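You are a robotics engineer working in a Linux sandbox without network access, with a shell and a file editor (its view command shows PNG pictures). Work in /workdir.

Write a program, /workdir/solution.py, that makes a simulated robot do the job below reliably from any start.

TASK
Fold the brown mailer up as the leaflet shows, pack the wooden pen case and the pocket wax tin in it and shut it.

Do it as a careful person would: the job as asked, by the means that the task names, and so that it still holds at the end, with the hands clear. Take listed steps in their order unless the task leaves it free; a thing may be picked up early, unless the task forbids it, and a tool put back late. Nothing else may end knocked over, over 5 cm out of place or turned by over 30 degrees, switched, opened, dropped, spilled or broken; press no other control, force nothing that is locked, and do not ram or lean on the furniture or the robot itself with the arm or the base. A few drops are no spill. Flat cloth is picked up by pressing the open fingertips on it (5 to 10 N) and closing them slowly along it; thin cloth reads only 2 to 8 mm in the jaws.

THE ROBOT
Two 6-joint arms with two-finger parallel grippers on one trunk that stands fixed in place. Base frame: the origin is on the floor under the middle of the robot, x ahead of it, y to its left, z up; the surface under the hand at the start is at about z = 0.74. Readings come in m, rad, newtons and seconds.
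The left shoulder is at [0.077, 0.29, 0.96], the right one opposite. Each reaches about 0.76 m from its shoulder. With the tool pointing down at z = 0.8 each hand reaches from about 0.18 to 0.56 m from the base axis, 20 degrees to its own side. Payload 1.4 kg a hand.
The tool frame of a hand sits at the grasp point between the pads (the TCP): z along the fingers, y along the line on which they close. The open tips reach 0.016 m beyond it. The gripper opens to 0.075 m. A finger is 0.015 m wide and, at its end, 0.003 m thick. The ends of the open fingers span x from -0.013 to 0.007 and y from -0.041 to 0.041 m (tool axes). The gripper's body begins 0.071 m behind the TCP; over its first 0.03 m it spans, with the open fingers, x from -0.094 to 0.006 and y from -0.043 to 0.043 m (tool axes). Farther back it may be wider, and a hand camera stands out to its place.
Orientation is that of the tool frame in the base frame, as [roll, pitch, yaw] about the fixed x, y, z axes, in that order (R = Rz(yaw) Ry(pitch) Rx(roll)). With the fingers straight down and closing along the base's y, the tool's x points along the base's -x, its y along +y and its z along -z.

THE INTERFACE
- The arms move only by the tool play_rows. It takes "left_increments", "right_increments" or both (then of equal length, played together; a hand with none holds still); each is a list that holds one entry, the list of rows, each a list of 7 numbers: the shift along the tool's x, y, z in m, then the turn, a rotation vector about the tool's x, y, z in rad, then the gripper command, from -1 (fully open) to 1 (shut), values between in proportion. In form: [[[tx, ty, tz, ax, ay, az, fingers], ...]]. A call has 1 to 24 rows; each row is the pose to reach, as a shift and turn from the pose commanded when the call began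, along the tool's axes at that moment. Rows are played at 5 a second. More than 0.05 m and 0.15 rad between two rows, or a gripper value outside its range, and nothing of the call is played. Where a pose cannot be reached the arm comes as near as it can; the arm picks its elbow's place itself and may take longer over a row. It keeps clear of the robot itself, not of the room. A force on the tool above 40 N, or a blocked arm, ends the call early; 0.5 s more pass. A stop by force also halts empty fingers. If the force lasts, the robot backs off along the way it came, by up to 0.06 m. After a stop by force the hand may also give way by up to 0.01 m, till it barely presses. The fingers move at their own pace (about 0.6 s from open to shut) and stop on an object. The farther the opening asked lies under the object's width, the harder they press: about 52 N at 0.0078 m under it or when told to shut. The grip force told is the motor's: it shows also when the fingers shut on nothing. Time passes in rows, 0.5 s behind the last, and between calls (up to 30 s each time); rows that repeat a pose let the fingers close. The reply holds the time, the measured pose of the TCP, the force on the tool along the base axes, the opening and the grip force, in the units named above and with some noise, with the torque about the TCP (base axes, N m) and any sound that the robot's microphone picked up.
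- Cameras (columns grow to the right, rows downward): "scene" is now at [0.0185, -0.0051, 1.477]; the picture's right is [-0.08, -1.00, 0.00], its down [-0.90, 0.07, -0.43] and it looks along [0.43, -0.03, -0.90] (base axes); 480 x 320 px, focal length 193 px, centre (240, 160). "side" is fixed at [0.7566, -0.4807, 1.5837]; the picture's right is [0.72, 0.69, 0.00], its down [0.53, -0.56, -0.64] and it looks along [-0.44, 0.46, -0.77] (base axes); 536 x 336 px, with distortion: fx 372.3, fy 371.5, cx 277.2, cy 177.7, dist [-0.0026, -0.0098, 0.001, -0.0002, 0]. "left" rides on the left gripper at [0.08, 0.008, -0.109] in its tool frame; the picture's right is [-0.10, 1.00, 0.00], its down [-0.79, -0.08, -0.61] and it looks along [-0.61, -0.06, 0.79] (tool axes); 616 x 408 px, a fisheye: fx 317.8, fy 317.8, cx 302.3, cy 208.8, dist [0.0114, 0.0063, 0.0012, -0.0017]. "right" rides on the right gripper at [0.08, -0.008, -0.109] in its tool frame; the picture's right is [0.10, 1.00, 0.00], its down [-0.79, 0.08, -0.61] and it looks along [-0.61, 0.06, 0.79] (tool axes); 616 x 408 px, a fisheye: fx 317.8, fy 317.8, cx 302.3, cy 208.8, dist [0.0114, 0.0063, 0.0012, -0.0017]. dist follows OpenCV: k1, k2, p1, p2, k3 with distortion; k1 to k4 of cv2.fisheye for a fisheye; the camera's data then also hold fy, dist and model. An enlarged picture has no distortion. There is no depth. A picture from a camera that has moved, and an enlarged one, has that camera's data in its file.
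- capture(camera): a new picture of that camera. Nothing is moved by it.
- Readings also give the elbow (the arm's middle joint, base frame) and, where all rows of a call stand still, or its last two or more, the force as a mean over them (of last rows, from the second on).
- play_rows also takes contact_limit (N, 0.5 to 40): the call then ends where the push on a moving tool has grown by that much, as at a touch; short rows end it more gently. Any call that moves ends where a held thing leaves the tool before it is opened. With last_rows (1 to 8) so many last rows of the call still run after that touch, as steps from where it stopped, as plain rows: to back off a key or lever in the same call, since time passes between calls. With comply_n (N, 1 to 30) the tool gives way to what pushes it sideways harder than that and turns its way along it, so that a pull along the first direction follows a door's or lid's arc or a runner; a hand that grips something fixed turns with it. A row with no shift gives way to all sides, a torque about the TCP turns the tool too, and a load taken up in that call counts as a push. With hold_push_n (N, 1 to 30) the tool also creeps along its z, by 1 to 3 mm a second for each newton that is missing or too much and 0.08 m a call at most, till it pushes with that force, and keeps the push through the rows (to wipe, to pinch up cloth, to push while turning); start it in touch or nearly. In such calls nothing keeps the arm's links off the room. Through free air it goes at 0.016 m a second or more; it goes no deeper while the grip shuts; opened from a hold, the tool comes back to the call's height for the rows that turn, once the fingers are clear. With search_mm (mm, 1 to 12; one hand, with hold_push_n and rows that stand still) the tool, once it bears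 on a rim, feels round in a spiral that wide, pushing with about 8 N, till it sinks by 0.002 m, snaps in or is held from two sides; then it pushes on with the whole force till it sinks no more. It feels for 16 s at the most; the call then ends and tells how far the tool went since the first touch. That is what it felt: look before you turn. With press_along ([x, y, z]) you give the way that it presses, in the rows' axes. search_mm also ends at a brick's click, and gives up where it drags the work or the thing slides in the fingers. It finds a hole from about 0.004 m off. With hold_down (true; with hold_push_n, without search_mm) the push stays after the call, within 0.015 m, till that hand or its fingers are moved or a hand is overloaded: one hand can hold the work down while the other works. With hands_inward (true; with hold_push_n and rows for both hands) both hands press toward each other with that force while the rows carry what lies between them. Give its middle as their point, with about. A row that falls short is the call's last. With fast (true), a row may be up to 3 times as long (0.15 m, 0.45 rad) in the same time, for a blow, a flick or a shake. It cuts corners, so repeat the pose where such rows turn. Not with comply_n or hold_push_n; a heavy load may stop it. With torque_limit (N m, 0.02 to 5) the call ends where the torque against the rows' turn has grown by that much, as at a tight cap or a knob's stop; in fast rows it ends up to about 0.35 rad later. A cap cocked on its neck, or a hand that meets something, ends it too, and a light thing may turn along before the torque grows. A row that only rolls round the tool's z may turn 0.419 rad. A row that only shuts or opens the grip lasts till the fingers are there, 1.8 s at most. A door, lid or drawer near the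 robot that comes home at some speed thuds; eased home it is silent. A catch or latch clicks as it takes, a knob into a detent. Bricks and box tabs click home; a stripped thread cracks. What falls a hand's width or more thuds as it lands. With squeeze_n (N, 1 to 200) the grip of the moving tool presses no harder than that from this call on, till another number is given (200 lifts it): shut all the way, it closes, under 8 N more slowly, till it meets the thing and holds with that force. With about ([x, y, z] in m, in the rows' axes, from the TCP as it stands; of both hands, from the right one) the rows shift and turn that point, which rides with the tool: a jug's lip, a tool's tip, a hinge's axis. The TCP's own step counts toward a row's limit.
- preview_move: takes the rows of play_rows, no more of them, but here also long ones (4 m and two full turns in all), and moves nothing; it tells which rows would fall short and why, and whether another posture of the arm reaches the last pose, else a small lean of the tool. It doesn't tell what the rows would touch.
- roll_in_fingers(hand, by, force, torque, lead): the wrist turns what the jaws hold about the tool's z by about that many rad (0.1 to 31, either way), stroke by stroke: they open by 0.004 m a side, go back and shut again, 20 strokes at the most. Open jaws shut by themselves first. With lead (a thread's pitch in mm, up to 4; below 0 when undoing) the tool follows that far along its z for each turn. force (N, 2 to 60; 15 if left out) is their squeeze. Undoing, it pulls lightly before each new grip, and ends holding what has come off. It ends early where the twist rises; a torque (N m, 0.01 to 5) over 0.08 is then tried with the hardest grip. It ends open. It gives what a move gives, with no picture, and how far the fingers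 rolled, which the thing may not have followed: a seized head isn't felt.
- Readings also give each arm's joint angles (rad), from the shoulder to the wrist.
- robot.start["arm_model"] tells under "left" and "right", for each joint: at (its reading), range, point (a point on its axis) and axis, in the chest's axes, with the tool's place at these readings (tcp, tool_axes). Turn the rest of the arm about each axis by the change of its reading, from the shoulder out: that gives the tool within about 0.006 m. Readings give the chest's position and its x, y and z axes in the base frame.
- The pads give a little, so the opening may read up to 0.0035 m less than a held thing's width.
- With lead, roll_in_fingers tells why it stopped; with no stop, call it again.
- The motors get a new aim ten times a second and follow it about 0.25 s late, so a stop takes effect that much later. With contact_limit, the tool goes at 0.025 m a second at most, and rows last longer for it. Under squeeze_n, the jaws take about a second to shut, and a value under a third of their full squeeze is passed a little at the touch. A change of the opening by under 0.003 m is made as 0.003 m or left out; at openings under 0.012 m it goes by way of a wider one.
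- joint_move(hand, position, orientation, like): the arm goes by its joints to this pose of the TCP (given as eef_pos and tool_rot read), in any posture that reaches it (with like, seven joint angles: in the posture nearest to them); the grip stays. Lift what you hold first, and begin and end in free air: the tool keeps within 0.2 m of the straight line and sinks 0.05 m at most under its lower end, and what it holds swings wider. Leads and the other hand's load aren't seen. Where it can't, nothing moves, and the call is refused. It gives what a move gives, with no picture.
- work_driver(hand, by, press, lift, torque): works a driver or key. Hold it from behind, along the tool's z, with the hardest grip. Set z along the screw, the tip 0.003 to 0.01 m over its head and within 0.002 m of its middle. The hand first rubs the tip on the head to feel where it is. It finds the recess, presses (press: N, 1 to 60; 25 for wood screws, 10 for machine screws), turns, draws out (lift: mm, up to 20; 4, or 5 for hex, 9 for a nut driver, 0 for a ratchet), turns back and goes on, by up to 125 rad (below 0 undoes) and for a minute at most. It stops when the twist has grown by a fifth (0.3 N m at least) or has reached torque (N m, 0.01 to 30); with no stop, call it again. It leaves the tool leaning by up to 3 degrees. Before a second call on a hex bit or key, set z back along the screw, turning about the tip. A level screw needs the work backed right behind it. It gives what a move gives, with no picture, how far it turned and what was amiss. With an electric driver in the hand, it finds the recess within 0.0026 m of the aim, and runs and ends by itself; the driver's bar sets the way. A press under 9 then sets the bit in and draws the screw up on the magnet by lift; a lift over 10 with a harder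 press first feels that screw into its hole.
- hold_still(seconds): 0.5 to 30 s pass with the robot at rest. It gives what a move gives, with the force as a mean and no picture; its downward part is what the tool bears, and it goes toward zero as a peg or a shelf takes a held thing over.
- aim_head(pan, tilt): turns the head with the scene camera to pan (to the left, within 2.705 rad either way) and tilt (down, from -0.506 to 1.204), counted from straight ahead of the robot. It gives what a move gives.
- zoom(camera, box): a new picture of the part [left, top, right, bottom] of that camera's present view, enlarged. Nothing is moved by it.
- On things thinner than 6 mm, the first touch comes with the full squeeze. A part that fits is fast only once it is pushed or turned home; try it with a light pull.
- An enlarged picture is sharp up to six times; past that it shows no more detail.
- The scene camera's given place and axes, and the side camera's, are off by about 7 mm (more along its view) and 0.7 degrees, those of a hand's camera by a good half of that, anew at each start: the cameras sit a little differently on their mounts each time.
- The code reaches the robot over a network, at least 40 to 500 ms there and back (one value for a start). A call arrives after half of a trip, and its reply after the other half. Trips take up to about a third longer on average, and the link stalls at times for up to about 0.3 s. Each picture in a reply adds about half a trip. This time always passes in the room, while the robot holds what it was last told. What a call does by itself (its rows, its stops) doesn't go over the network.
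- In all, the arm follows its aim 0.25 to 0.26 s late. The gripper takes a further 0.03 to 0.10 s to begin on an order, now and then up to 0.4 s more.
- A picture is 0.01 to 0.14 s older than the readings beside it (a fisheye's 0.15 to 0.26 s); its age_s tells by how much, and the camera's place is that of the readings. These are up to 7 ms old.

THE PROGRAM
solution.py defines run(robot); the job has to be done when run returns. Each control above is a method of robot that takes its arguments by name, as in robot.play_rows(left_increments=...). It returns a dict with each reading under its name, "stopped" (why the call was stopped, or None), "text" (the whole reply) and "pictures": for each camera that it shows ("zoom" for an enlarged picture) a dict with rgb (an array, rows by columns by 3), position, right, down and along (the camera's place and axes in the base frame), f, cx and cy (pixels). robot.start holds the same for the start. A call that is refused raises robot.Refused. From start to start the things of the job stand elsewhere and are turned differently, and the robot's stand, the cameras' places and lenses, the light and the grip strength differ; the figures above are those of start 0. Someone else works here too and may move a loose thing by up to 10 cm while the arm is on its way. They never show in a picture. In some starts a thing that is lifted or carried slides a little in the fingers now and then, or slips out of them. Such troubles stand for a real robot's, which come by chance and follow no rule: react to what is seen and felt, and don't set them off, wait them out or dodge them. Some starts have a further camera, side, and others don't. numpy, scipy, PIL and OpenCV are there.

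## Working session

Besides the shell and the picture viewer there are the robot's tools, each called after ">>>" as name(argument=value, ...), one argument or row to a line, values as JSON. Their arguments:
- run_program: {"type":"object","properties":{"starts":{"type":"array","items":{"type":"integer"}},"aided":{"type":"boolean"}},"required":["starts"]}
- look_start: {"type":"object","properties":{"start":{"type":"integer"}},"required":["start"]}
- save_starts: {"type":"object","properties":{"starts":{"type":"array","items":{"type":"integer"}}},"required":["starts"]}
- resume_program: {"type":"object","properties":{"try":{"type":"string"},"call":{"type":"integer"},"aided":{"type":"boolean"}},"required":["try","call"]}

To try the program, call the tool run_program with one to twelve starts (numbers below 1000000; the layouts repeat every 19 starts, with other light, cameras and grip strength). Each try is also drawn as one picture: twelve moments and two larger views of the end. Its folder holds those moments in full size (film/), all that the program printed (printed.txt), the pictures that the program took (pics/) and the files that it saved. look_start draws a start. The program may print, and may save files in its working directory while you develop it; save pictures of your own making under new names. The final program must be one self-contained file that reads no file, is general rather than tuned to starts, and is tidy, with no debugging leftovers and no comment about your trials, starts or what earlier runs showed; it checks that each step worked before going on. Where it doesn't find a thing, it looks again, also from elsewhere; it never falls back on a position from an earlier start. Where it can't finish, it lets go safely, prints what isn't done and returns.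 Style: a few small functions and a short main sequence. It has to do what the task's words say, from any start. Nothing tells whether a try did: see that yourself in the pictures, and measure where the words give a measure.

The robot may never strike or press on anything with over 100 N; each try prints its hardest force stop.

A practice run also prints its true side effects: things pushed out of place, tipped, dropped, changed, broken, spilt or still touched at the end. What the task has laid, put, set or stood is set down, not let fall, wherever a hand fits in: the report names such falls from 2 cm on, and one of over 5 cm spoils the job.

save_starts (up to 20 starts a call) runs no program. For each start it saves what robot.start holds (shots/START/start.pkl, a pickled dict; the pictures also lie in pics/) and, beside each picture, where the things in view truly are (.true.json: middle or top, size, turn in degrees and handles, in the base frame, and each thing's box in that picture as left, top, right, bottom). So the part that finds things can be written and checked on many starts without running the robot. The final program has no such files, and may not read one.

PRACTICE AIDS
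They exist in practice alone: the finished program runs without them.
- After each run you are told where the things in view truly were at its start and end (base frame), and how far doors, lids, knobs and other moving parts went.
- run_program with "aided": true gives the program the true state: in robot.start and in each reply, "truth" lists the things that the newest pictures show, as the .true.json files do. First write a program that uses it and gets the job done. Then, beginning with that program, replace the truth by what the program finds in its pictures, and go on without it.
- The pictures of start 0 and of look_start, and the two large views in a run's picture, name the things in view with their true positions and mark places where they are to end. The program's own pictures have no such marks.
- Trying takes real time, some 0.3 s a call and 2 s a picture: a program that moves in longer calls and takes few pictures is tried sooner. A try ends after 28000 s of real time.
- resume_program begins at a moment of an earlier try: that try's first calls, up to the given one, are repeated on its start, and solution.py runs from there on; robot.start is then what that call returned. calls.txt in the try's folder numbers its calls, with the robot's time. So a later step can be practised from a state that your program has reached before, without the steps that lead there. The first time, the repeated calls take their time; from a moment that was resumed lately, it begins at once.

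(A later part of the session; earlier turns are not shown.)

```bash
cd /workdir; cat src/geo.py src/kin.py src/cam.py src/box.py src/rig.py
```

```text
"""Folds the mailer in the leaflet's order, packs the pen case and the tin, and shuts the lid.

Lengths are in mm and angles in degrees (joint angles in rad). The mailer's frame lies on the table under the middle
of its floor: X runs along the box to the right, Y from the front wall toward the lid, Z up.
"""
import re

import cv2
import numpy as np
from scipy.optimize import least_squares
from scipy.spatial.transform import Rotation


# ---------------------------------------------------------------- geometry

UP = np.array([0, 0, 1.0])


def unit(v):
    return np.asarray(v, float) / np.linalg.norm(v)


def rot(axis, deg):
    axis = np.eye(3)['xyz'.index(axis)] if isinstance(axis, str) else unit(axis)
    return cv2.Rodrigues(np.radians(deg) * axis)[0]


def rotvec(R):
    return Rotation.from_matrix(R).as_rotvec()


def pose(p=(0, 0, 0), R=np.eye(3)):
    T = np.eye(4)
    T[:3, :3], T[:3, 3] = R, p
    return T


def inv(T):
    return pose(-T[:3, :3].T @ T[:3, 3], T[:3, :3].T)


def apply(T, P):
    return np.asarray(P, float) @ T[:3, :3].T + T[:3, 3]


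def about(point, axis, deg):
    R = rot(axis, deg)
    return pose(point - R @ point, R)


def nudge(x):
    return pose(x[:3], cv2.Rodrigues(np.radians(x[3:6]))[0])


def slide(x):
    return pose([x[0], x[1], 0], rot('z', x[2]))


def heading(T):
    return np.degrees(np.arctan2(T[1, 0], T[0, 0]))


def gap(A, B):
    return np.linalg.norm(B[:3, 3] - A[:3, 3]), np.degrees(np.linalg.norm(rotvec(A[:3, :3].T @ B[:3, :3])))


def between(A, B, u):
    turn = cv2.Rodrigues(u * rotvec(A[:3, :3].T @ B[:3, :3]))[0]
    return pose(A[:3, 3] + u * (B[:3, 3] - A[:3, 3]), A[:3, :3] @ turn)


def steps(A, B, mm, deg):
    """Poses from A (left out) to B that lie no farther apart than this."""
    d, a = gap(A, B)
    n = int(max(d / mm, a / deg)) + 1
    return [between(A, B, (k + 1) / n) for k in range(n)]
# ---------------------------------------------------------------- the arms
# Hand poses are those of the fingertips: the tool frame, moved forward to the fingers' end.

SIDE = {'left': 1, 'right': -1}
TIP = pose([0, 0, 16])
Q_LOW = np.array([-2.583, -1.535, 0.035, -1.535, 0.035, -2.059])
Q_HIGH = np.array([3.019, 2.059, 3.054, 1.535, 3.106, 2.059])
FRICTION = np.array([7, 23, 16, 22, 22, 26]) / 1000
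SAG = np.array([0, 3, 4, 0, 0, 0]) / 1000
LEANS = [(np.cos(a), np.sin(a), 0) for a in np.arange(8) * np.pi / 4] + [(0, 0, 1), (0, 0, -1)]
STIFFNESS = np.array([80, 80, 80, 40, 10, 10]) * 1000


def joints(side, T):
    """Joint angles (elbow up) for the hand pose T; a pose beyond reach gives a stretched elbow."""
    R = T[:3, :3]
    w = T[:3, 3] - R @ [44, 0, 182.3] - [60, 300 * side, 960]
    swing = np.arctan2(w[1], w[0])
    back = rot('z', -np.degrees(swing))
    z = back @ R[:, 2]
    pitch, yaw = (np.arctan2(-z[2], z[0]) + np.pi / 2) % (2 * np.pi) - np.pi / 2, np.arcsin(np.clip(z[1], -1, 1))
    r, h = np.hypot(w[0], w[1]) - 20 - 74 * np.cos(pitch), w[2] + 74 * np.sin(pitch)
    a, b = 264, np.hypot(245, 60)
    d = np.clip(np.hypot(r, h), a - b + 0.01, a + b - 0.01)
    upper = np.arctan2(h, r) + np.arccos((a * a + d * d - b * b) / (2 * a * d))
    fore = upper - np.pi + np.arccos((a * a + b * b - d * d) / (2 * a * b)) - np.arctan2(60, 245)
    y = (back.T @ rot('y', np.degrees(pitch)) @ rot('z', np.degrees(yaw))).T @ R[:, 1]
    return np.array([-side * swing, np.pi / 2 - upper, upper - fore, pitch + fore, np.pi / 2 + side * yaw,
                     -side * np.arctan2(y[2], y[1])])


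def margin(side, T):
    """How far (rad) the pose stays from the joint limits and from the stretched elbow."""
    q = joints(side, T)
    short = gap(forward(side, q)[0], T)[0] if q[2] < 0.3 else 0
    return min((q - Q_LOW).min(), (Q_HIGH - q).min(), q[2] - 0.55 - short / 100)


def reachable(side, T):
    """The pose T, leaned about the fingertips just so far that the arm reaches it with some room."""
    for _ in range(30):
        if margin(side, T) > 0.1:
            break
        T = max((T @ nudge([0, 0, 0, *turn]) for turn in LEANS), key=lambda T: margin(side, T))
    return T


def forward(side, q):
    """Hand pose and its 6 x 6 Jacobian at these joint angles."""
    points = np.array([[60, 0, 0], [80, 0, 0], [80, 0, 264], [325, 0, 324], [399, 0, 324], [434, 0, 324]])
    axes = np.array([[0, 0, -side], [0, 1, 0], [0, 1, 0], [0, 1, 0], [0, 0, side], [-side, 0, 0]])
    T, lines = pose([0, 300 * side, 960]), []
    for p, a, turn in zip(points, axes, np.degrees(q) - [0, 0, 90, 0, 90, 0]):
        lines.append((apply(T, p), T[:3, :3] @ a))
        T = T @ about(p, a, turn)
    T = T @ pose([581.3, 0, 280], rot('y', 90))
    return T, np.array([[*np.cross(a, T[:3, 3] - p), *a] for p, a in lines]).T
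# ---------------------------------------------------------------- pictures

class View:
    """One picture with its camera: T is the camera's pose (x right, y down, z along)."""

    def __init__(self, pic):
        self.rgb = np.asarray(pic['rgb'], np.float32)
        axes = Rotation.from_matrix(np.array([pic['right'], pic['down'], pic['along']]).T).as_matrix()
        self.T = pose(np.array(pic['position']) * 1000, axes)
        self.f = np.array([pic['f'], pic.get('fy', pic['f'])])
        self.c = np.array([pic['cx'], pic['cy']]) - 0.5
        self.k = np.array(pic['dist']) if pic.get('model') == 'fisheye' else None

    def pixels(self, P, T=None):
        q = apply(inv(self.T if T is None else T), P)
        if self.k is None:
            return self.c + self.f * q[..., :2] / np.maximum(q[..., 2:], 1)
        r = np.linalg.norm(q[..., :2], axis=-1, keepdims=True) + 1e-9
        a = np.arctan2(r, q[..., 2:])
        return self.c + self.f * q[..., :2] / r * a * np.polyval([*self.k[::-1], 1], a * a)

    def inside(self, uv, rim=2):
        h, w = self.rgb.shape[:2]
        return (uv[..., 0] > rim) & (uv[..., 0] < w - 1 - rim) & (uv[..., 1] > rim) & (uv[..., 1] < h - 1 - rim)

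    def sample(self, uv):
        uv = uv.astype(np.float32)
        return cv2.remap(self.rgb, uv[..., 0], uv[..., 1], cv2.INTER_LINEAR, borderMode=cv2.BORDER_REPLICATE)
# ---------------------------------------------------------------- the mailer

TABLE = 740
# Right half of the flat blank's outline.
HALF = np.array([(0, -108.5), (5, -110), (9, -114), (10.5, -119), (98.5, -119), (98.5, -117.3), (126.5, -115.4),
                 (151.6, -101), (151.5, -64), (148.5, -60.5), (151, -59), (163, -59), (163, -55), (228.6, -52),
                 (228.6, 52), (163, 55), (163, 59), (151, 59), (148.5, 60.5), (151.5, 64), (151.5, 101), (126.5, 115.3),
                 (98.5, 117.3), (98.5, 120), (91, 120), (91, 122), (97, 123), (108, 128), (119.8, 138.2),
                 (130.7, 153.2), (142, 169.3), (142, 207), (91, 224.6), (91, 232), (85.3, 232), (85.3, 267),
                 (83.8, 274.5), (79.5, 281), (73, 285.5), (65.3, 287), (0, 287)])
OUTLINE = np.r_[HALF, HALF[-2:0:-1] * [-1, 1]]


def both_halves(half):
    return half + [(-x, y) for x, y in half[::-1]]


def make_panels():
    """Each panel's parent, a point on its crease, the crease's axis and its convex outline in the flat blank."""
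    ear = [(97.3, 60.5), (148.5, 60.5), (151.5, 64), (151.5, 101), (126.5, 115.3), (97.3, 117.3)]
    panels = {'floor': (None, 0, 0, both_halves([(100.7, -57.5), (100.7, 57.5)])),
              'front': ('floor', (0, -57.5), (-1, 0), both_halves([(98.5, -119), (98.5, -57.5)])),
              'back': ('floor', (0, 57.5), (1, 0), both_halves([(98.5, 57.5), (98.5, 119)])),
              'lid': ('back', (0, 118.6), (1, 0), both_halves([(91, 118.6), (91, 231)])),
              'tuck': ('lid', (0, 230), (1, 0), both_halves([(85.3, 230), (85.3, 267), (83.8, 274.5), (79.5, 281),
                                                             (73, 285.5), (65.3, 287)]))}
    for end, u in (('left', -1), ('right', 1)):
        for name, parent, shape in (
                ('front ear', 'front', [(x, -y) for x, y in ear]), ('back ear', 'back', ear),
                ('outer', 'floor', [(100.7, -59), (162.5, -59), (162.5, 59), (100.7, 59)]),
                ('top', end + ' outer', [(161.8, -55), (168.8, -55), (168.8, 55), (161.8, 55)]),
                ('inner', end + ' top', [(168.8, -55), (228.6, -52), (228.6, 52), (168.8, 55)]),
                ('wing', 'lid', [(89.5, 122), (97, 123), (108, 128), (119.8, 138.2), (142, 169.3), (142, 207),
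                                 (89.5, 225)])):
            panels[f'{end} {name}'] = parent, (u * shape[0][0], 0), (0, -u), [(u * x, y) for x, y in shape]
    return panels


PANELS = make_panels()


def folded(name, angles):
    """Where the creases' angles put this panel: from the flat blank's coordinates to the mailer's frame."""
    parent, point, axis, _ = PANELS[name]
    if parent is None:
        return np.eye(4)
    return folded(parent, angles) @ about(np.array([*point, 1.5]), [*axis, 0], angles.get(name, 0))
# ---------------------------------------------------------------- moving the arms

class Trouble(Exception):
    """A step did not go as it should."""


class Arm:
    """One arm: where it is meant to be (aim), and the command that gets a soft arm with friction there."""

    def __init__(self, name, reply):
        self.name, self.side, self.u = name, SIDE[name], -SIDE[name]
        self.zero, self.mount, self.width = np.zeros(6), np.eye(4), 75
        self.note(reply)
        self.restart()

    def restart(self):
        self.lead, self.trim = np.zeros((2, 6))
        self.force, self.point = np.zeros((2, 3))
        self.sent, self.aim, self.q = self.read @ inv(TIP), self.now(), self.joints_now()

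    def note(self, reply):
        R = Rotation.from_euler('xyz', reply[self.name + '_tool_rot']).as_matrix()
        self.read = pose(np.array(reply[self.name + '_eef_pos']) * 1000, R) @ TIP
        self.opening = reply[self.name + '_width'] * 1000

    def joints_now(self):
        return joints(self.side, self.read) + self.zero

    def now(self):
        return forward(self.side, self.joints_now())[0]

    def command(self, T, force=None, width=None):
        """The row (pose, width) that takes the hand to T, pushing with its force and leaning into each joint's
        friction."""
        self.force = self.force if force is None else force
        self.width = self.width if width is None else width
        T = reachable(self.side, T)
        q = joints(self.side, T)
        q += forward(self.side, q)[1].T @ np.r_[self.force, np.cross(T[:3, :3] @ self.point, self.force)] / STIFFNESS
        lead = np.clip(self.lead + (q - self.q) / 0.002, -1, 1)
        self.trim *= np.clip(1 - abs(lead - self.lead) / 2, 0, 1) * np.exp(-abs(q - self.q) / 0.5)
        self.aim, self.q, self.lead = T, q, lead
        q = np.clip(q - self.zero + lead * FRICTION - SAG + self.trim, Q_LOW + 0.01, Q_HIGH - 0.01)
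        return forward(self.side, q)[0] @ inv(TIP), self.width

    def line(self, *goals, pace=35):
        """Poses from the present aim through the goals, a row apart, slowing down at the end."""
        *path, A, B = [self.aim] + [T for A, B in zip([self.aim, *goals], goals) for T in steps(A, B, pace, min(pace / 2.2, 7.5))]
        return [*path, A][1:] + [between(A, B, u) for u in ((0.55, 0.85, 1) if gap(A, B)[0] > 14 else (1,))]

    def rows_for(self, A, B):
        """How many rows a step between two commands takes: no joint races, and the hand sinks slowly near the table."""
        swing = abs(joints(self.side, A @ TIP) - joints(self.side, B @ TIP)).max() / 0.15
        fall = (A - B)[2, 3] / max((B[2, 3] - TABLE - 16) / 3.5, 9)
        return max(len(steps(A, B, 49, 8.5)), int(max(swing, fall)) + 1)

    def miss(self):
        """How far the worse fingertip is from its aim."""
        tips = [[0, 20, 0], [0, -20, 0], [0, 0, -30]]
        return np.linalg.norm(apply(self.now(), tips) - apply(self.aim, tips), axis=1).max()

    def correct(self):
        error = joints(self.side, self.aim) - self.joints_now()
        off = abs(error) > [0.002, 0.002, 0.002, 0.003, 0.004, 0.008]
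        short = off & (error * self.lead > 0)
        self.trim = np.where(short, self.trim + error, np.where(off, 0, self.trim)).clip(-0.09, 0.09)
        self.lead = np.where(off, np.sign(error), self.lead)


class Rig:
    """The robot, with what is known of the mailer: its pose (box) and the angles of its creases."""

    def __init__(self, robot):
        self.robot = robot
        self.left, self.right = self.arms = [Arm(name, robot.start) for name in SIDE]
        self.box, self.angles, self.items = np.eye(4), dict.fromkeys(PANELS, 0.0), {}
        self.head, self.clicks, self.wanted, self.goal = np.eye(4), 0, None, None
        self.loose, self.latched = set(), set()

    def call(self, control, **arguments):
        reply = getattr(self.robot, control)(**arguments)
        for arm in self.arms:
            if arm.name + '_eef_pos' in reply:
                arm.note(reply)
        self.clicks += str(reply.get('heard')).count('click')
        return reply

    def other(self, arm):
        return self.left if arm is self.right else self.right

    def play(self, paths, **options):
        """Plays one path for each arm, together. A path's entries are poses, or (pose, force, width)."""
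        n = max(map(len, paths.values()))
        rows = [[arm.command(*e) if isinstance(e, tuple) else arm.command(e) for e in (path + path[-1:] * n)[:n]]
                for arm, path in paths.items()]
        self.send(list(paths), list(zip(*rows)), options)

    def send(self, arms, goals, options):
        """Sends goals, each a (pose, width) for every arm, in rows and calls of a size that the robot takes."""
        rows = [[(arm.sent, arm.width) for arm in arms]]
        for goal in goals:
            pairs = [(A, B, width) for (A, _), (B, width) in zip(rows[-1], goal)]
            n = max(arm.rows_for(A, B) for arm, (A, B, _) in zip(arms, pairs))
            rows += [[(between(A, B, (k + 1) / n), width) for A, B, width in pairs] for k in range(n)]
        for i in range(1, len(rows), 24):
            increments = {}
            for arm, part in zip(arms, zip(*rows[i:i + 24])):
                moves = [(inv(arm.sent) @ T, 1 - width / 37.5) for T, width in part]
                increments[arm.name + '_increments'] = [
                    [np.r_[T[:3, 3] / 1000, rotvec(T[:3, :3]), grip].tolist() for T, grip in moves]]
                arm.sent = part[-1][0]
            reply = self.call('play_rows', **increments, **options)
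            if 'left the tool' in str(reply['stopped']):
                idle = [(arm, arm.sent) for arm in self.arms if arm not in arms]
                for arm in self.arms:
                    arm.sent = arm.read @ inv(TIP)
                for arm, T in idle:
                    self.send([arm], [[(T, arm.width)]], {})
                return self.send(arms, rows[i + int(re.search(r'row (\d+)', reply['stopped'])[1]) - 1:], options)
            if reply['stopped'] or 'out of reach' in reply['text']:
                for arm in self.arms if reply['stopped'] else arms:
                    arm.restart()
                raise Trouble(reply['stopped'] or 'a pose was out of reach')

    def jump(self, arm, T):
        """Goes to T by the joints, after which the robot's command is known exactly."""
        goal = arm.command(T, np.zeros(3))[0]
        self.call('joint_move', hand=arm.name, position=(goal[:3, 3] / 1000).tolist(),
                  orientation=Rotation.from_matrix(goal[:3, :3]).as_euler('xyz').tolist())
        arm.sent = goal

    def go(self, arm, *goals, pace=35, width=None, **options):
        arm.width = arm.width if width is None else width
        self.play({arm: arm.line(*goals, pace=pace)}, **options)

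    def settle(self, arm, within=1.5, tries=3):
        for _ in range(tries):
            if arm.miss() > within:
                arm.correct()
                self.play({arm: [arm.aim] * 2})

    def grip(self, arm, width, force=200):
        self.go(arm, arm.aim, width=width, squeeze_n=force)

    def press(self, arm, newtons, point=(0, 0, 0)):
        arm.force, arm.point = np.array([0, 0, -newtons], float), np.array(point, float)
        self.play({arm: [arm.aim] * 2})

    def at(self, p, R, tip=(0, 0, 0)):
        """The hand pose with this point of the hand at p; p and R are in the mailer's frame."""
        return self.box @ pose(p, R) @ pose(-np.array(tip))
```

```bash
cd /workdir; cat src/fold.py
```

```text
# ---------------------------------------------------------------- moves that all steps use

def held(rig, arm, inward=0, ahead=0, spin=0):
    """A hand's orientation in the mailer's frame, squared to the mailer. With all three zero its fingers point down
    and close from side to side, and its camera faces the robot. Spin turns the camera outward; then the fingers tilt
    away from the robot and toward the other hand."""
    square = rot('z', -90 * round(heading(rig.box) / 90))
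    return square @ rot('x', -arm.side * inward) @ rot('y', -ahead) @ rot('z', -arm.side * spin) @ DOWN


def raised(T, mm):
    return pose([0, 0, mm]) @ T


def drawn_back(T, mm):
    return T @ pose([0, 0, -mm])


def lowest(R, y=0):
    """The corner of the fingertip that meets the table first."""
    return np.array([np.interp(R[2, 0], [-0.1, 0.1], [6, -4]), y, 0])


def pad(R, width, way):
    """The tip of the pad of that finger which lies this way from the other."""
    return np.array([1, width / 2 * np.sign(R[:, 1] @ way), 0])


def parked(arm):
    return pose([265, 420 * arm.side, 940], rot('z', -68 * arm.side) @ DOWN)


def park(rig, *arms):
    paths = {arm: arm.line(parked(arm), pace=42) for arm in arms or rig.arms if gap(arm.aim, parked(arm))[0] > 1}
    if paths:
        rig.play(paths)


def let_up(rig, *arms, height=25):
    for arm in arms:
        arm.force = np.zeros(3)
    rig.play({arm: arm.line(raised(arm.aim, 3), raised(arm.aim, 15), pace=12)
              + steps(raised(arm.aim, 15), raised(arm.aim, height), 25, 1) for arm in arms})


def recover(rig):
    """Lets go of whatever the hands hold and takes them clear of the work."""
    for arm in sorted(rig.arms, key=lambda arm: -arm.now()[2, 3]):
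        arm.restart()
        try:
            if gap(arm.aim, parked(arm))[0] > 30:
                rig.grip(arm, min(arm.opening + 20, 75) if arm.opening > 1 else 0)
                back = drawn_back(arm.aim, 70)
                rig.go(arm, back, raised(back, max(TABLE + 150 - back[2, 3], 1)), pace=20)
        except Trouble:
            pass
        rig.jump(arm, parked(arm))


def hold(rig, arm, spot, R, newtons=18):
    """Presses down on this spot of the mailer with shut fingers."""
    tip = lowest(R)
    T = rig.at(spot + 11 * UP, R, tip)
    rig.go(arm, raised(T, 110), T, width=0)
    rig.settle(arm, 2)
    rig.go(arm, raised(T, -12), pace=5)
    rig.press(arm, 5, tip)
    rig.press(arm, newtons, tip); show(rig, arm, 'hold')


def clamp(rig, arm, wall='side'):
    """Holds the mailer down by its front wall, or by the finished side wall at the hand's own end."""
    if wall == 'side':
        T = rig.at([97.3 * arm.u, -20, 35], held(rig, arm, 0, 25))
    else:
        T = rig.at([45 * arm.u, -57.5, 38], held(rig, arm, 15, 0, 90))
    rig.go(arm, raised(T, 110), raised(T, 45), width=40)
    rig.settle(arm, 2)
    rig.go(arm, T, pace=15)
    rig.grip(arm, 0, 30)
    rig.press(arm, 6 if wall == 'side' else 12); show(rig, arm, 'clamp')


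def unclamp(rig, arm):
    rig.press(arm, 0)
    rig.grip(arm, 40)
    let_up(rig, arm, height=90)


def check_grip(arm, width, name):
    if abs(arm.opening - width + 1) > min(5, width / 2):
        raise Trouble(f'the {name} is not in the jaws')


def push(rig, name, angles, spot, R, newtons=0):
    """A row in which the shut fingertips push on this spot of a panel's outer face."""
    M = folded(name, {**rig.angles, **angles})
    p = apply(M, [*spot, -2.5])
    return rig.at([*p[:2], max(p[2], 6)], R), newtons * (rig.box @ M)[:3, 2]


# ---------------------------------------------------------------- bringing the mailer round

def drag(rig):
    """Slides the flat blank toward its goal under one fingertip of each hand, set as far apart as they can be."""
    distance, angle = gap(rig.box, rig.goal)
    end = between(rig.box, rig.goal, min(1, 50 / (angle + 1e-6), 140 / (distance + 1e-6)))
    spots = np.array([(x, y, 3) for x in range(-210, 211, 10) for y in range(-100, 271, 10)
                      if cv2.pointPolygonTest(np.float32(OUTLINE), (x, y), True) > 17])
    tracks = np.array([apply(between(rig.box, end, u), spots) for u in np.linspace(0, 1, 17)])
    beyond = abs(tracks[..., 0] - tracks[..., 0].clip(*rig.free)).max(0)
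    paths = {}
    for arm in rig.arms:
        track = tracks[:, np.argmax(arm.side * tracks[8, :, 1] - 5 * beyond - 0.1 * abs(tracks[8, :, 0] - end[0, 3]))]
        R = rot('x', -12 * arm.side) @ rot('y', -10) @ rot('z', -75 * arm.side) @ DOWN
        paths[arm], arm.width = [pose(p, R) for p in track], 0
    rig.play({arm: arm.line(raised(path[0], 70), raised(path[0], 12), pace=42) for arm, path in paths.items()})
    rig.play({arm: arm.line(path[0], pace=6) for arm, path in paths.items()})
    rig.play({arm: [(path[0], -6 * UP)] * 2 for arm, path in paths.items()})
    pulls = {arm: 3.5 * unit((path[1] - path[0])[:3, 3]) for arm, path in paths.items()}
    for k in range(1, 29, 4):
        rig.play({arm: [(T, pulls[arm] - 6 * UP) for T in path[k:k + 4] or path[-1:]] for arm, path in paths.items()})
        for arm in rig.arms: show(rig, arm, 'dragged %.1f' % np.linalg.norm(pulls[arm]))
        lags = {arm: (arm.aim - arm.now())[:3, 3] * [1, 1, 0] for arm in paths}
        if k > 12 and max(map(np.linalg.norm, lags.values())) < 6:
            break
        pulls = {arm: (pulls[arm] + lags[arm] / 8).clip(-9, 9) for arm in paths}
    rig.play({arm: [(arm.aim, -6 * UP)] * 2 for arm in paths})
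    rig.box = end
    let_up(rig, *rig.arms, height=60)


def carry(rig):
    """Takes the mailer by its front wall and slides it toward its goal, as far as one grip allows."""
    plans = []
    for arm in [arm for arm in rig.arms if rig.box[1, 1] * arm.side < 0.3]:
        for u in (-1, 1):
            grip = pose([30 * u, -57.5, 35], rot('z', 90 + 90 * u) @ DOWN)
            path = [B @ grip for B in [rig.box] + steps(rig.box, rig.goal, 12, 5)]
            room = np.minimum.accumulate([margin(arm.side, T) for T in path])
            n = max((room > 0.1).sum(), 1)
            plans.append((n + min(room[n - 1], 0.9), arm, path[:n], grip))
    _, arm, path, grip = max(plans, key=lambda plan: plan[0])
    rig.go(arm, raised(path[0], 140), raised(path[0], 45), width=55)
    rig.go(arm, path[0], pace=15)
    rig.grip(arm, 0, 30); show(rig, arm, 'gripped')
    check_grip(arm, 3, 'front wall')
    rig.go(arm, *[raised(T, 4) for T in path], path[-1])
    rig.settle(arm, 3); show(rig, arm, 'carried')
    rig.grip(arm, 40)
    rig.box, rig.angles['front'] = path[-1] @ inv(grip), 89
    let_up(rig, arm, height=140)


# ---------------------------------------------------------------- the front and back walls

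def crease_axes(name):
    """A flat panel's crease: its axis, and the level direction that leads from it out across the panel."""
    axis = np.array([*PANELS[name][2], 0.0])
    return axis, np.cross(UP, axis)


def along(rig, x):
    """The mailer's X of a spot on a long wall that lies this far beyond the working line, away from the robot."""
    return np.sign(rig.box[0, 0]) * (x + np.clip(385 - rig.box[0, 3], 0, 45))


def pry(rig, arm, name, x, y, newtons=26):
    """Lifts a flat flap. One fingertip presses the card down beyond the crease; the other stands on the table, grips
    the flap's edge and takes it up as the hand leans in."""
    axis, out = crease_axes(name)
    R = rot(axis, -3.5) @ held(rig, arm, 0, 25)
    tip = lowest(R, -37 * np.sign(R[:, 1] @ out))
    spot = np.array([along(rig, x), y, 0]) - 68 * out
    rig.go(arm, rig.at(spot + 90 * UP, R, tip), rig.at(spot + 12 * UP, R, tip), width=75, squeeze_n=16)
    rig.settle(arm)
    rig.go(arm, rig.at(spot + 3 * UP, R, tip), pace=5)
    rig.press(arm, newtons / 2, tip * [1, -0.3, 1])
    rig.press(arm, newtons, tip * [1, 0.25, 1]); show(rig, arm, 'pressed')
    rig.grip(arm, 0, 16); show(rig, arm, 'gripped')
    for share in (0.5, 0.75):
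        rig.press(arm, newtons, tip * [1, share, 1])
    if arm.opening > 52:
        arm.point = tip = tip * [1, arm.opening / 75, 1]
        p = apply(inv(rig.box) @ arm.aim, tip)
        rig.go(arm, *[rig.at(p, rot(axis, a) @ R, tip) for a in np.linspace(0, 45, 13)[1:]]); show(rig, arm, 'lean')
        rig.angles[name] = 17
    rig.grip(arm, min(arm.opening + 10, 75))
    rig.press(arm, 3, tip)
    let_up(rig, arm, height=70); show(rig, arm, 'open')


def bearing(rig, arm, name):
    """The angle to which the fingertips have pushed this wall."""
    p = apply(inv(rig.box), arm.now()[:3, 3]) - [*PANELS[name][1], 1.5]
    return np.degrees(np.arctan2(p[2], p @ crease_axes(name)[1]))


def overbend(rig, arm, name, row, give):
    """Leans on a wall till it lies far over, and stays there while the crease sets."""
    newtons = 9
    for _ in range(6):
        rig.play({arm: [row(WALL_BEND, newtons)] * 2}); show(rig, arm, 'bend %.0f %.0f' % (newtons, bearing(rig, arm, name)))
        short = WALL_BEND - bearing(rig, arm, name)
        if short < 1.5:
            break
        newtons = min(newtons + short / give, 26)
    rig.play({arm: [row(WALL_BEND, 0.7 * newtons)]})
    rig.call('hold_still', seconds=10); show(rig, arm, 'dwell')
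    rig.play({arm: [row(a) for a in np.linspace(WALL_BEND, 55, 12)]}); show(rig, arm, 'out')
    rig.angles[name] = 86


WALL_BEND = 146


def raise_front(rig, arm):
    """The fingers slide under the pried front wall and fold it far over, so that it springs back to upright."""
    def row(a, newtons=0, r=46):
        R = held(rig, arm, np.interp(a, [35, 130], [58, 30]), 5)
        return push(rig, 'front', {'front': a}, (along(rig, 25), -57.5 - r), R, newtons)

    other = rig.other(arm)
    hold(rig, other, (along(rig, -10), 35, 3), held(rig, other, 45, 5))
    rig.go(arm, raised(row(0, r=80)[0], 70), row(0, r=80)[0], width=0)
    rig.settle(arm)
    rig.go(arm, row(0, r=42)[0], pace=10); show(rig, arm, 'under')
    rig.play({arm: [row(a, min(a / 6, 7)) for a in np.linspace(12, WALL_BEND, 24)]})
    overbend(rig, arm, 'front', row, 1.2)
    rig.go(arm, pose(-rig.box[:3, 1] * 30) @ raised(arm.aim, 50), pace=20)
    let_up(rig, other, height=90)


def raise_back(rig, arm):
    """The fingers slide under the pried tuck and lift the lid, then fold the back wall far over."""
    def lift(a, y=215, newtons=2.0):
        R = held(rig, arm, np.interp(a, [20, 100], [58, 45]), 5)
        return push(rig, 'lid', {'back': a, 'lid': min(a / 3, 9)}, (along(rig, -20), y), R, newtons)

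    def row(a, newtons=0):
        R = held(rig, arm, np.interp(a, [80, 150], [58, 35]), 5)
        return push(rig, 'back', {'back': a}, (along(rig, -20), 57.5 + 46), R, newtons)

    other = rig.other(arm)
    hold(rig, other, (along(rig, 35), -12, 3), held(rig, other, 30, 5), 20)
    if rig.angles['back'] < 35:
        rig.go(arm, raised(lift(0, 305)[0], 70), lift(0, 305)[0], width=0)
        rig.settle(arm)
        rig.go(arm, lift(0, 262)[0], pace=10); show(rig, arm, 'under')
        rig.play({arm: [lift(a, np.interp(a, [3, 30], [255, 200])) for a in np.linspace(3, 105, 20)]}); show(rig, arm, 'lifted')
        rig.play({arm: [lift(a, 200, 0) for a in np.linspace(95, 25, 9)]})
    else:
        rig.go(arm, raised(lift(25, 310, 0)[0], 60), lift(15, 310, 0)[0], lift(20, 200, 0)[0], width=0)
    rig.go(arm, row(35)[0], pace=15); show(rig, arm, 'under')
    rig.play({arm: [row(a, np.interp(a, [45, 100, 140], [0, 6, 9])) for a in np.linspace(40, WALL_BEND, 22)]})
    overbend(rig, arm, 'back', row, 0.6)
    rig.angles['lid'] = -22
    rig.go(arm, pose(rig.box[:3, 1] * 130) @ arm.aim)
    let_up(rig, other, height=16)
    rig.go(other, drawn_back(other.aim, 90), pace=25)


# ---------------------------------------------------------------- the ears and the side walls

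def hold_floor(rig, arm):
    hold(rig, arm, (47 * arm.u, 0, 3), held(rig, arm, 25, 10, 90))


def turn_ear(rig, arm, wall):
    """Pushes an ear round into the box, so far that it springs back to square."""
    name, v = f'{arm.name} {wall} ear', 1 if wall == 'back' else -1

    def row(a, newtons=0):
        u = np.interp(a, [80, 150], [0, 1])
        R = held(rig, arm, *((55 - 5 * u, 25, 45 * u) if wall == 'back' else (36 + 10 * u, 24 - 30 * u, 85)))
        return push(rig, name, {name: a}, (139 * arm.u, np.interp(a, [0, 70], [72, 84]) * v), R, newtons)

    start = pose(rig.box[:3, 1] * (37 + 12 * v) * v) @ row(0)[0]
    rig.go(arm, raised(drawn_back(start, 70), 70), drawn_back(start, 70), start, width=0)
    rig.settle(arm, 3)
    rig.go(arm, row(0)[0], pace=15); show(rig, arm, 'at ear')
    rig.play({arm: [row(a, 1.5) for a in np.linspace(5, 150, 18)]}); show(rig, arm, 'in')
    rig.call('hold_still', seconds=4)
    rig.play({arm: [row(a) for a in np.linspace(150, 45, 9)]}); show(rig, arm, 'out')
    rig.go(arm, drawn_back(arm.aim, 70), raised(drawn_back(arm.aim, 70), 70))


def turn_ears(rig, arm):
    hold_floor(rig, rig.other(arm))
    for wall in ('back', 'front'):
        if rig.angles[f'{arm.name} {wall} ear'] < 76:
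            turn_ear(rig, arm, wall)
    let_up(rig, rig.other(arm), height=110)


def rock(rig, arm):
    """Takes the mailer by its front wall and tips it toward the hand's own end, so that the table bends that side up."""
    grip = pose([30 * arm.u, -57.5, 28], held(rig, arm, 5, 0, 90))
    path = [rig.box @ about(np.array([100.7 * arm.u, 0, 0]), 'y', a * arm.u) @ grip for a in np.linspace(0, 38, 8)]
    rig.go(arm, raised(path[0], 150), raised(path[0], 50), width=55)
    rig.go(arm, path[0], pace=15)
    rig.grip(arm, 0)
    rig.play({arm: [(T, -3 * UP) for T in path + path[-1:] * 4]}); show(rig, arm, 'tipped')
    rig.play({arm: [(T, 0 * UP) for T in path[::-1]]})
    rig.settle(arm, 2)
    rig.grip(arm, 40)
    let_up(rig, arm, height=130); show(rig, arm, 'rocked')


def right_back(rig, arm):
    """Nudges the lid's wing from behind till the back wall stands upright."""
    name, R = arm.name + ' wing', held(rig, arm, 58, 0, 50)
    rows = [push(rig, name, {'back': a}, (125 * arm.u, 185), R)[0] for a in np.linspace(rig.angles['back'] - 10, 94, 8)]
    rig.go(arm, raised(drawn_back(rows[0], 70), 40), drawn_back(rows[0], 70), rows[0], width=0)
    rig.go(arm, *rows, pace=12)
    rig.settle(arm, 2); show(rig, arm, 'upright')
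    rig.go(arm, rows[-3], drawn_back(rows[-3], 80))


def rolled(rig, arm, a, newtons=0, x=None):
    """A row in which the inner fingertip has rolled a side wall through this angle in all."""
    end, over = arm.name, np.interp(a, [0, 115, 270], [0, 25, 180])
    top = min(0.9 * over, 90)
    M = folded(end + ' inner', {end + ' outer': a - over, end + ' top': top, end + ' inner': over - top})
    p = apply(M, [(x or np.interp(a, [190, 235], [194, 222])) * arm.u, 0, 0])
    R = held(rig, arm, np.interp(a, [20, 115, 180], [58, 35, 0]), np.interp(a, [20, 115], [5, 25]))
    width = np.interp(a, [70, 115, 185, 215, 245], [0, 60, 56, 54, 36])
    force = (rig.box @ M)[:3, 2] if a < 186 else -UP
    return rig.at([*p[:2], max(p[2], 6)], R, pad(R, width, [-arm.u, 0, 0])), newtons * force, width


def roll_flat_side(rig, arm):
    """The fingers slide under a side, raise it and fold its inner wall over the ears."""
    start = rolled(rig, arm, 0, x=250)[0]
    rig.go(arm, raised(start, 70), start, width=0, squeeze_n=200)
    rig.settle(arm)
    rig.go(arm, rolled(rig, arm, 3)[0], pace=12); show(rig, arm, 'under')
    rig.play({arm: [rolled(rig, arm, a, np.interp(a, [0, 30, 100, 135], [0, 2, 2, 6.5])) for a in np.linspace(8, 190, 36)]})


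def roll_curled_side(rig, arm):
    """Raises a side that has sprung back out: the jaws reach round its curl, and the lower one pushes."""
    name = arm.name + ' outer'

    def row(a, newtons=0):
        R = held(rig, arm, np.interp(a, [50, 92], [58, 35]), np.interp(a, [50, 92], [5, 20]))
        M = folded(name, {name: a})
        p = apply(M, [146 * arm.u, 0, -1])
        return rig.at([*p[:2], max(p[2], 7)], R, pad(R, 72, [arm.u, 0, 0])), newtons * (rig.box @ M)[:3, 2], 72

    first = max(rig.angles[name] - 12, 0)
    start = pose(rig.box[:3, 0] * 45 * arm.u) @ row(first)[0]
    rig.go(arm, raised(start, 70), start, width=72, squeeze_n=200)
    rig.settle(arm)
    rig.go(arm, row(first)[0], pace=12); show(rig, arm, 'round')
    rig.play({arm: [row(a, np.interp(a, [first, 90], [0, 4])) for a in np.linspace(first, 92, 14)]}); show(rig, arm, 'raised')
    end, force, width = rolled(rig, arm, 205, 4)
    rig.play({arm: [(T, force, width) for T in steps(arm.aim, end, 6, 4)]})


def astride(rig, arm, z, inward=0, ahead=25):
    return rig.at([(97.3 - inward) * arm.u, 0, z], held(rig, arm, 0, ahead))


def seat(rig, arm, z):
    """Pinches a rolled wall together and bears down on it, rocking the jaws so that they draw the tabs into their
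    slots."""
    rig.go(arm, astride(rig, arm, z), width=18)
    rig.grip(arm, 7); show(rig, arm, 'pinched')
    if arm.opening > 11.5:
        rig.grip(arm, 0, 45); show(rig, arm, 'pinched')
    for newtons in (14, 23):
        rig.press(arm, newtons); show(rig, arm, 'press')
    for k in range(3):
        if rig.clicks < 2:
            rig.go(arm, astride(rig, arm, z - k, 0, 39), astride(rig, arm, z - k - 1, 0, 23), pace=10); show(rig, arm, 'wiggle')
    rig.press(arm, 12)
    rig.press(arm, 3); show(rig, arm, 'eased')
    rig.grip(arm, 20)
    rig.play({arm: [(astride(rig, arm, z + 3 * u, -12 * u), 0 * UP, 20 + 55 * u) for u in np.linspace(0, 1, 8)]})
    let_up(rig, arm, height=110); show(rig, arm, 'away')


def fold_side(rig, arm):
    other, angles = rig.other(arm), rig.angles
    second = other.name in rig.latched
    clamp(rig, other) if second else hold_floor(rig, other)
    if not second and angles['back'] < 85:
        right_back(rig, arm)
    rig.clicks = 0
    curled = angles[arm.name + ' top'] + angles[arm.name + ' inner'] > 60
    roll_curled_side(rig, arm) if curled else roll_flat_side(rig, arm); show(rig, arm, 'over')
    angles.update({arm.name + ' outer': 90, arm.name + ' top': 80, arm.name + ' inner': 100})
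    rig.play({arm: [rolled(rig, arm, a, np.interp(a, [195, 235], [6, 4])) for a in np.linspace(205 if curled else 194, 245, 14)]}); show(rig, arm, 'down')
    rig.go(arm, astride(rig, arm, 18, 10), width=32); show(rig, arm, 'low')
    if not second:
        rig.press(other, 9, other.point)
    seat(rig, arm, 19)
    unclamp(rig, other) if second else let_up(rig, other, height=110)


def press_side(rig, arm):
    """Presses a side wall's top down flat; tabs that haven't clicked yet do so now."""
    hold(rig, arm, (96 * arm.u, -4, 64), held(rig, arm, 0, 8, 90), 22)
    if rig.clicks < 2:
        rig.press(arm, 28, arm.point)
    let_up(rig, arm, height=60); show(rig, arm, 'topped')
    if rig.clicks < 2:
        rig.go(arm, astride(rig, arm, 110), astride(rig, arm, 70), width=35)
        rig.settle(arm, 2)
        rig.go(arm, astride(rig, arm, 26), pace=15)
        seat(rig, arm, 26)
    else:
        rig.latched.add(arm.name)


def finish_side(rig, arm):
    """Does what a side wall needs next."""
    outer = rig.angles[arm.name + ' outer']
    (rock if outer < 8 else fold_side if outer < 80 else press_side)(rig, arm)
```

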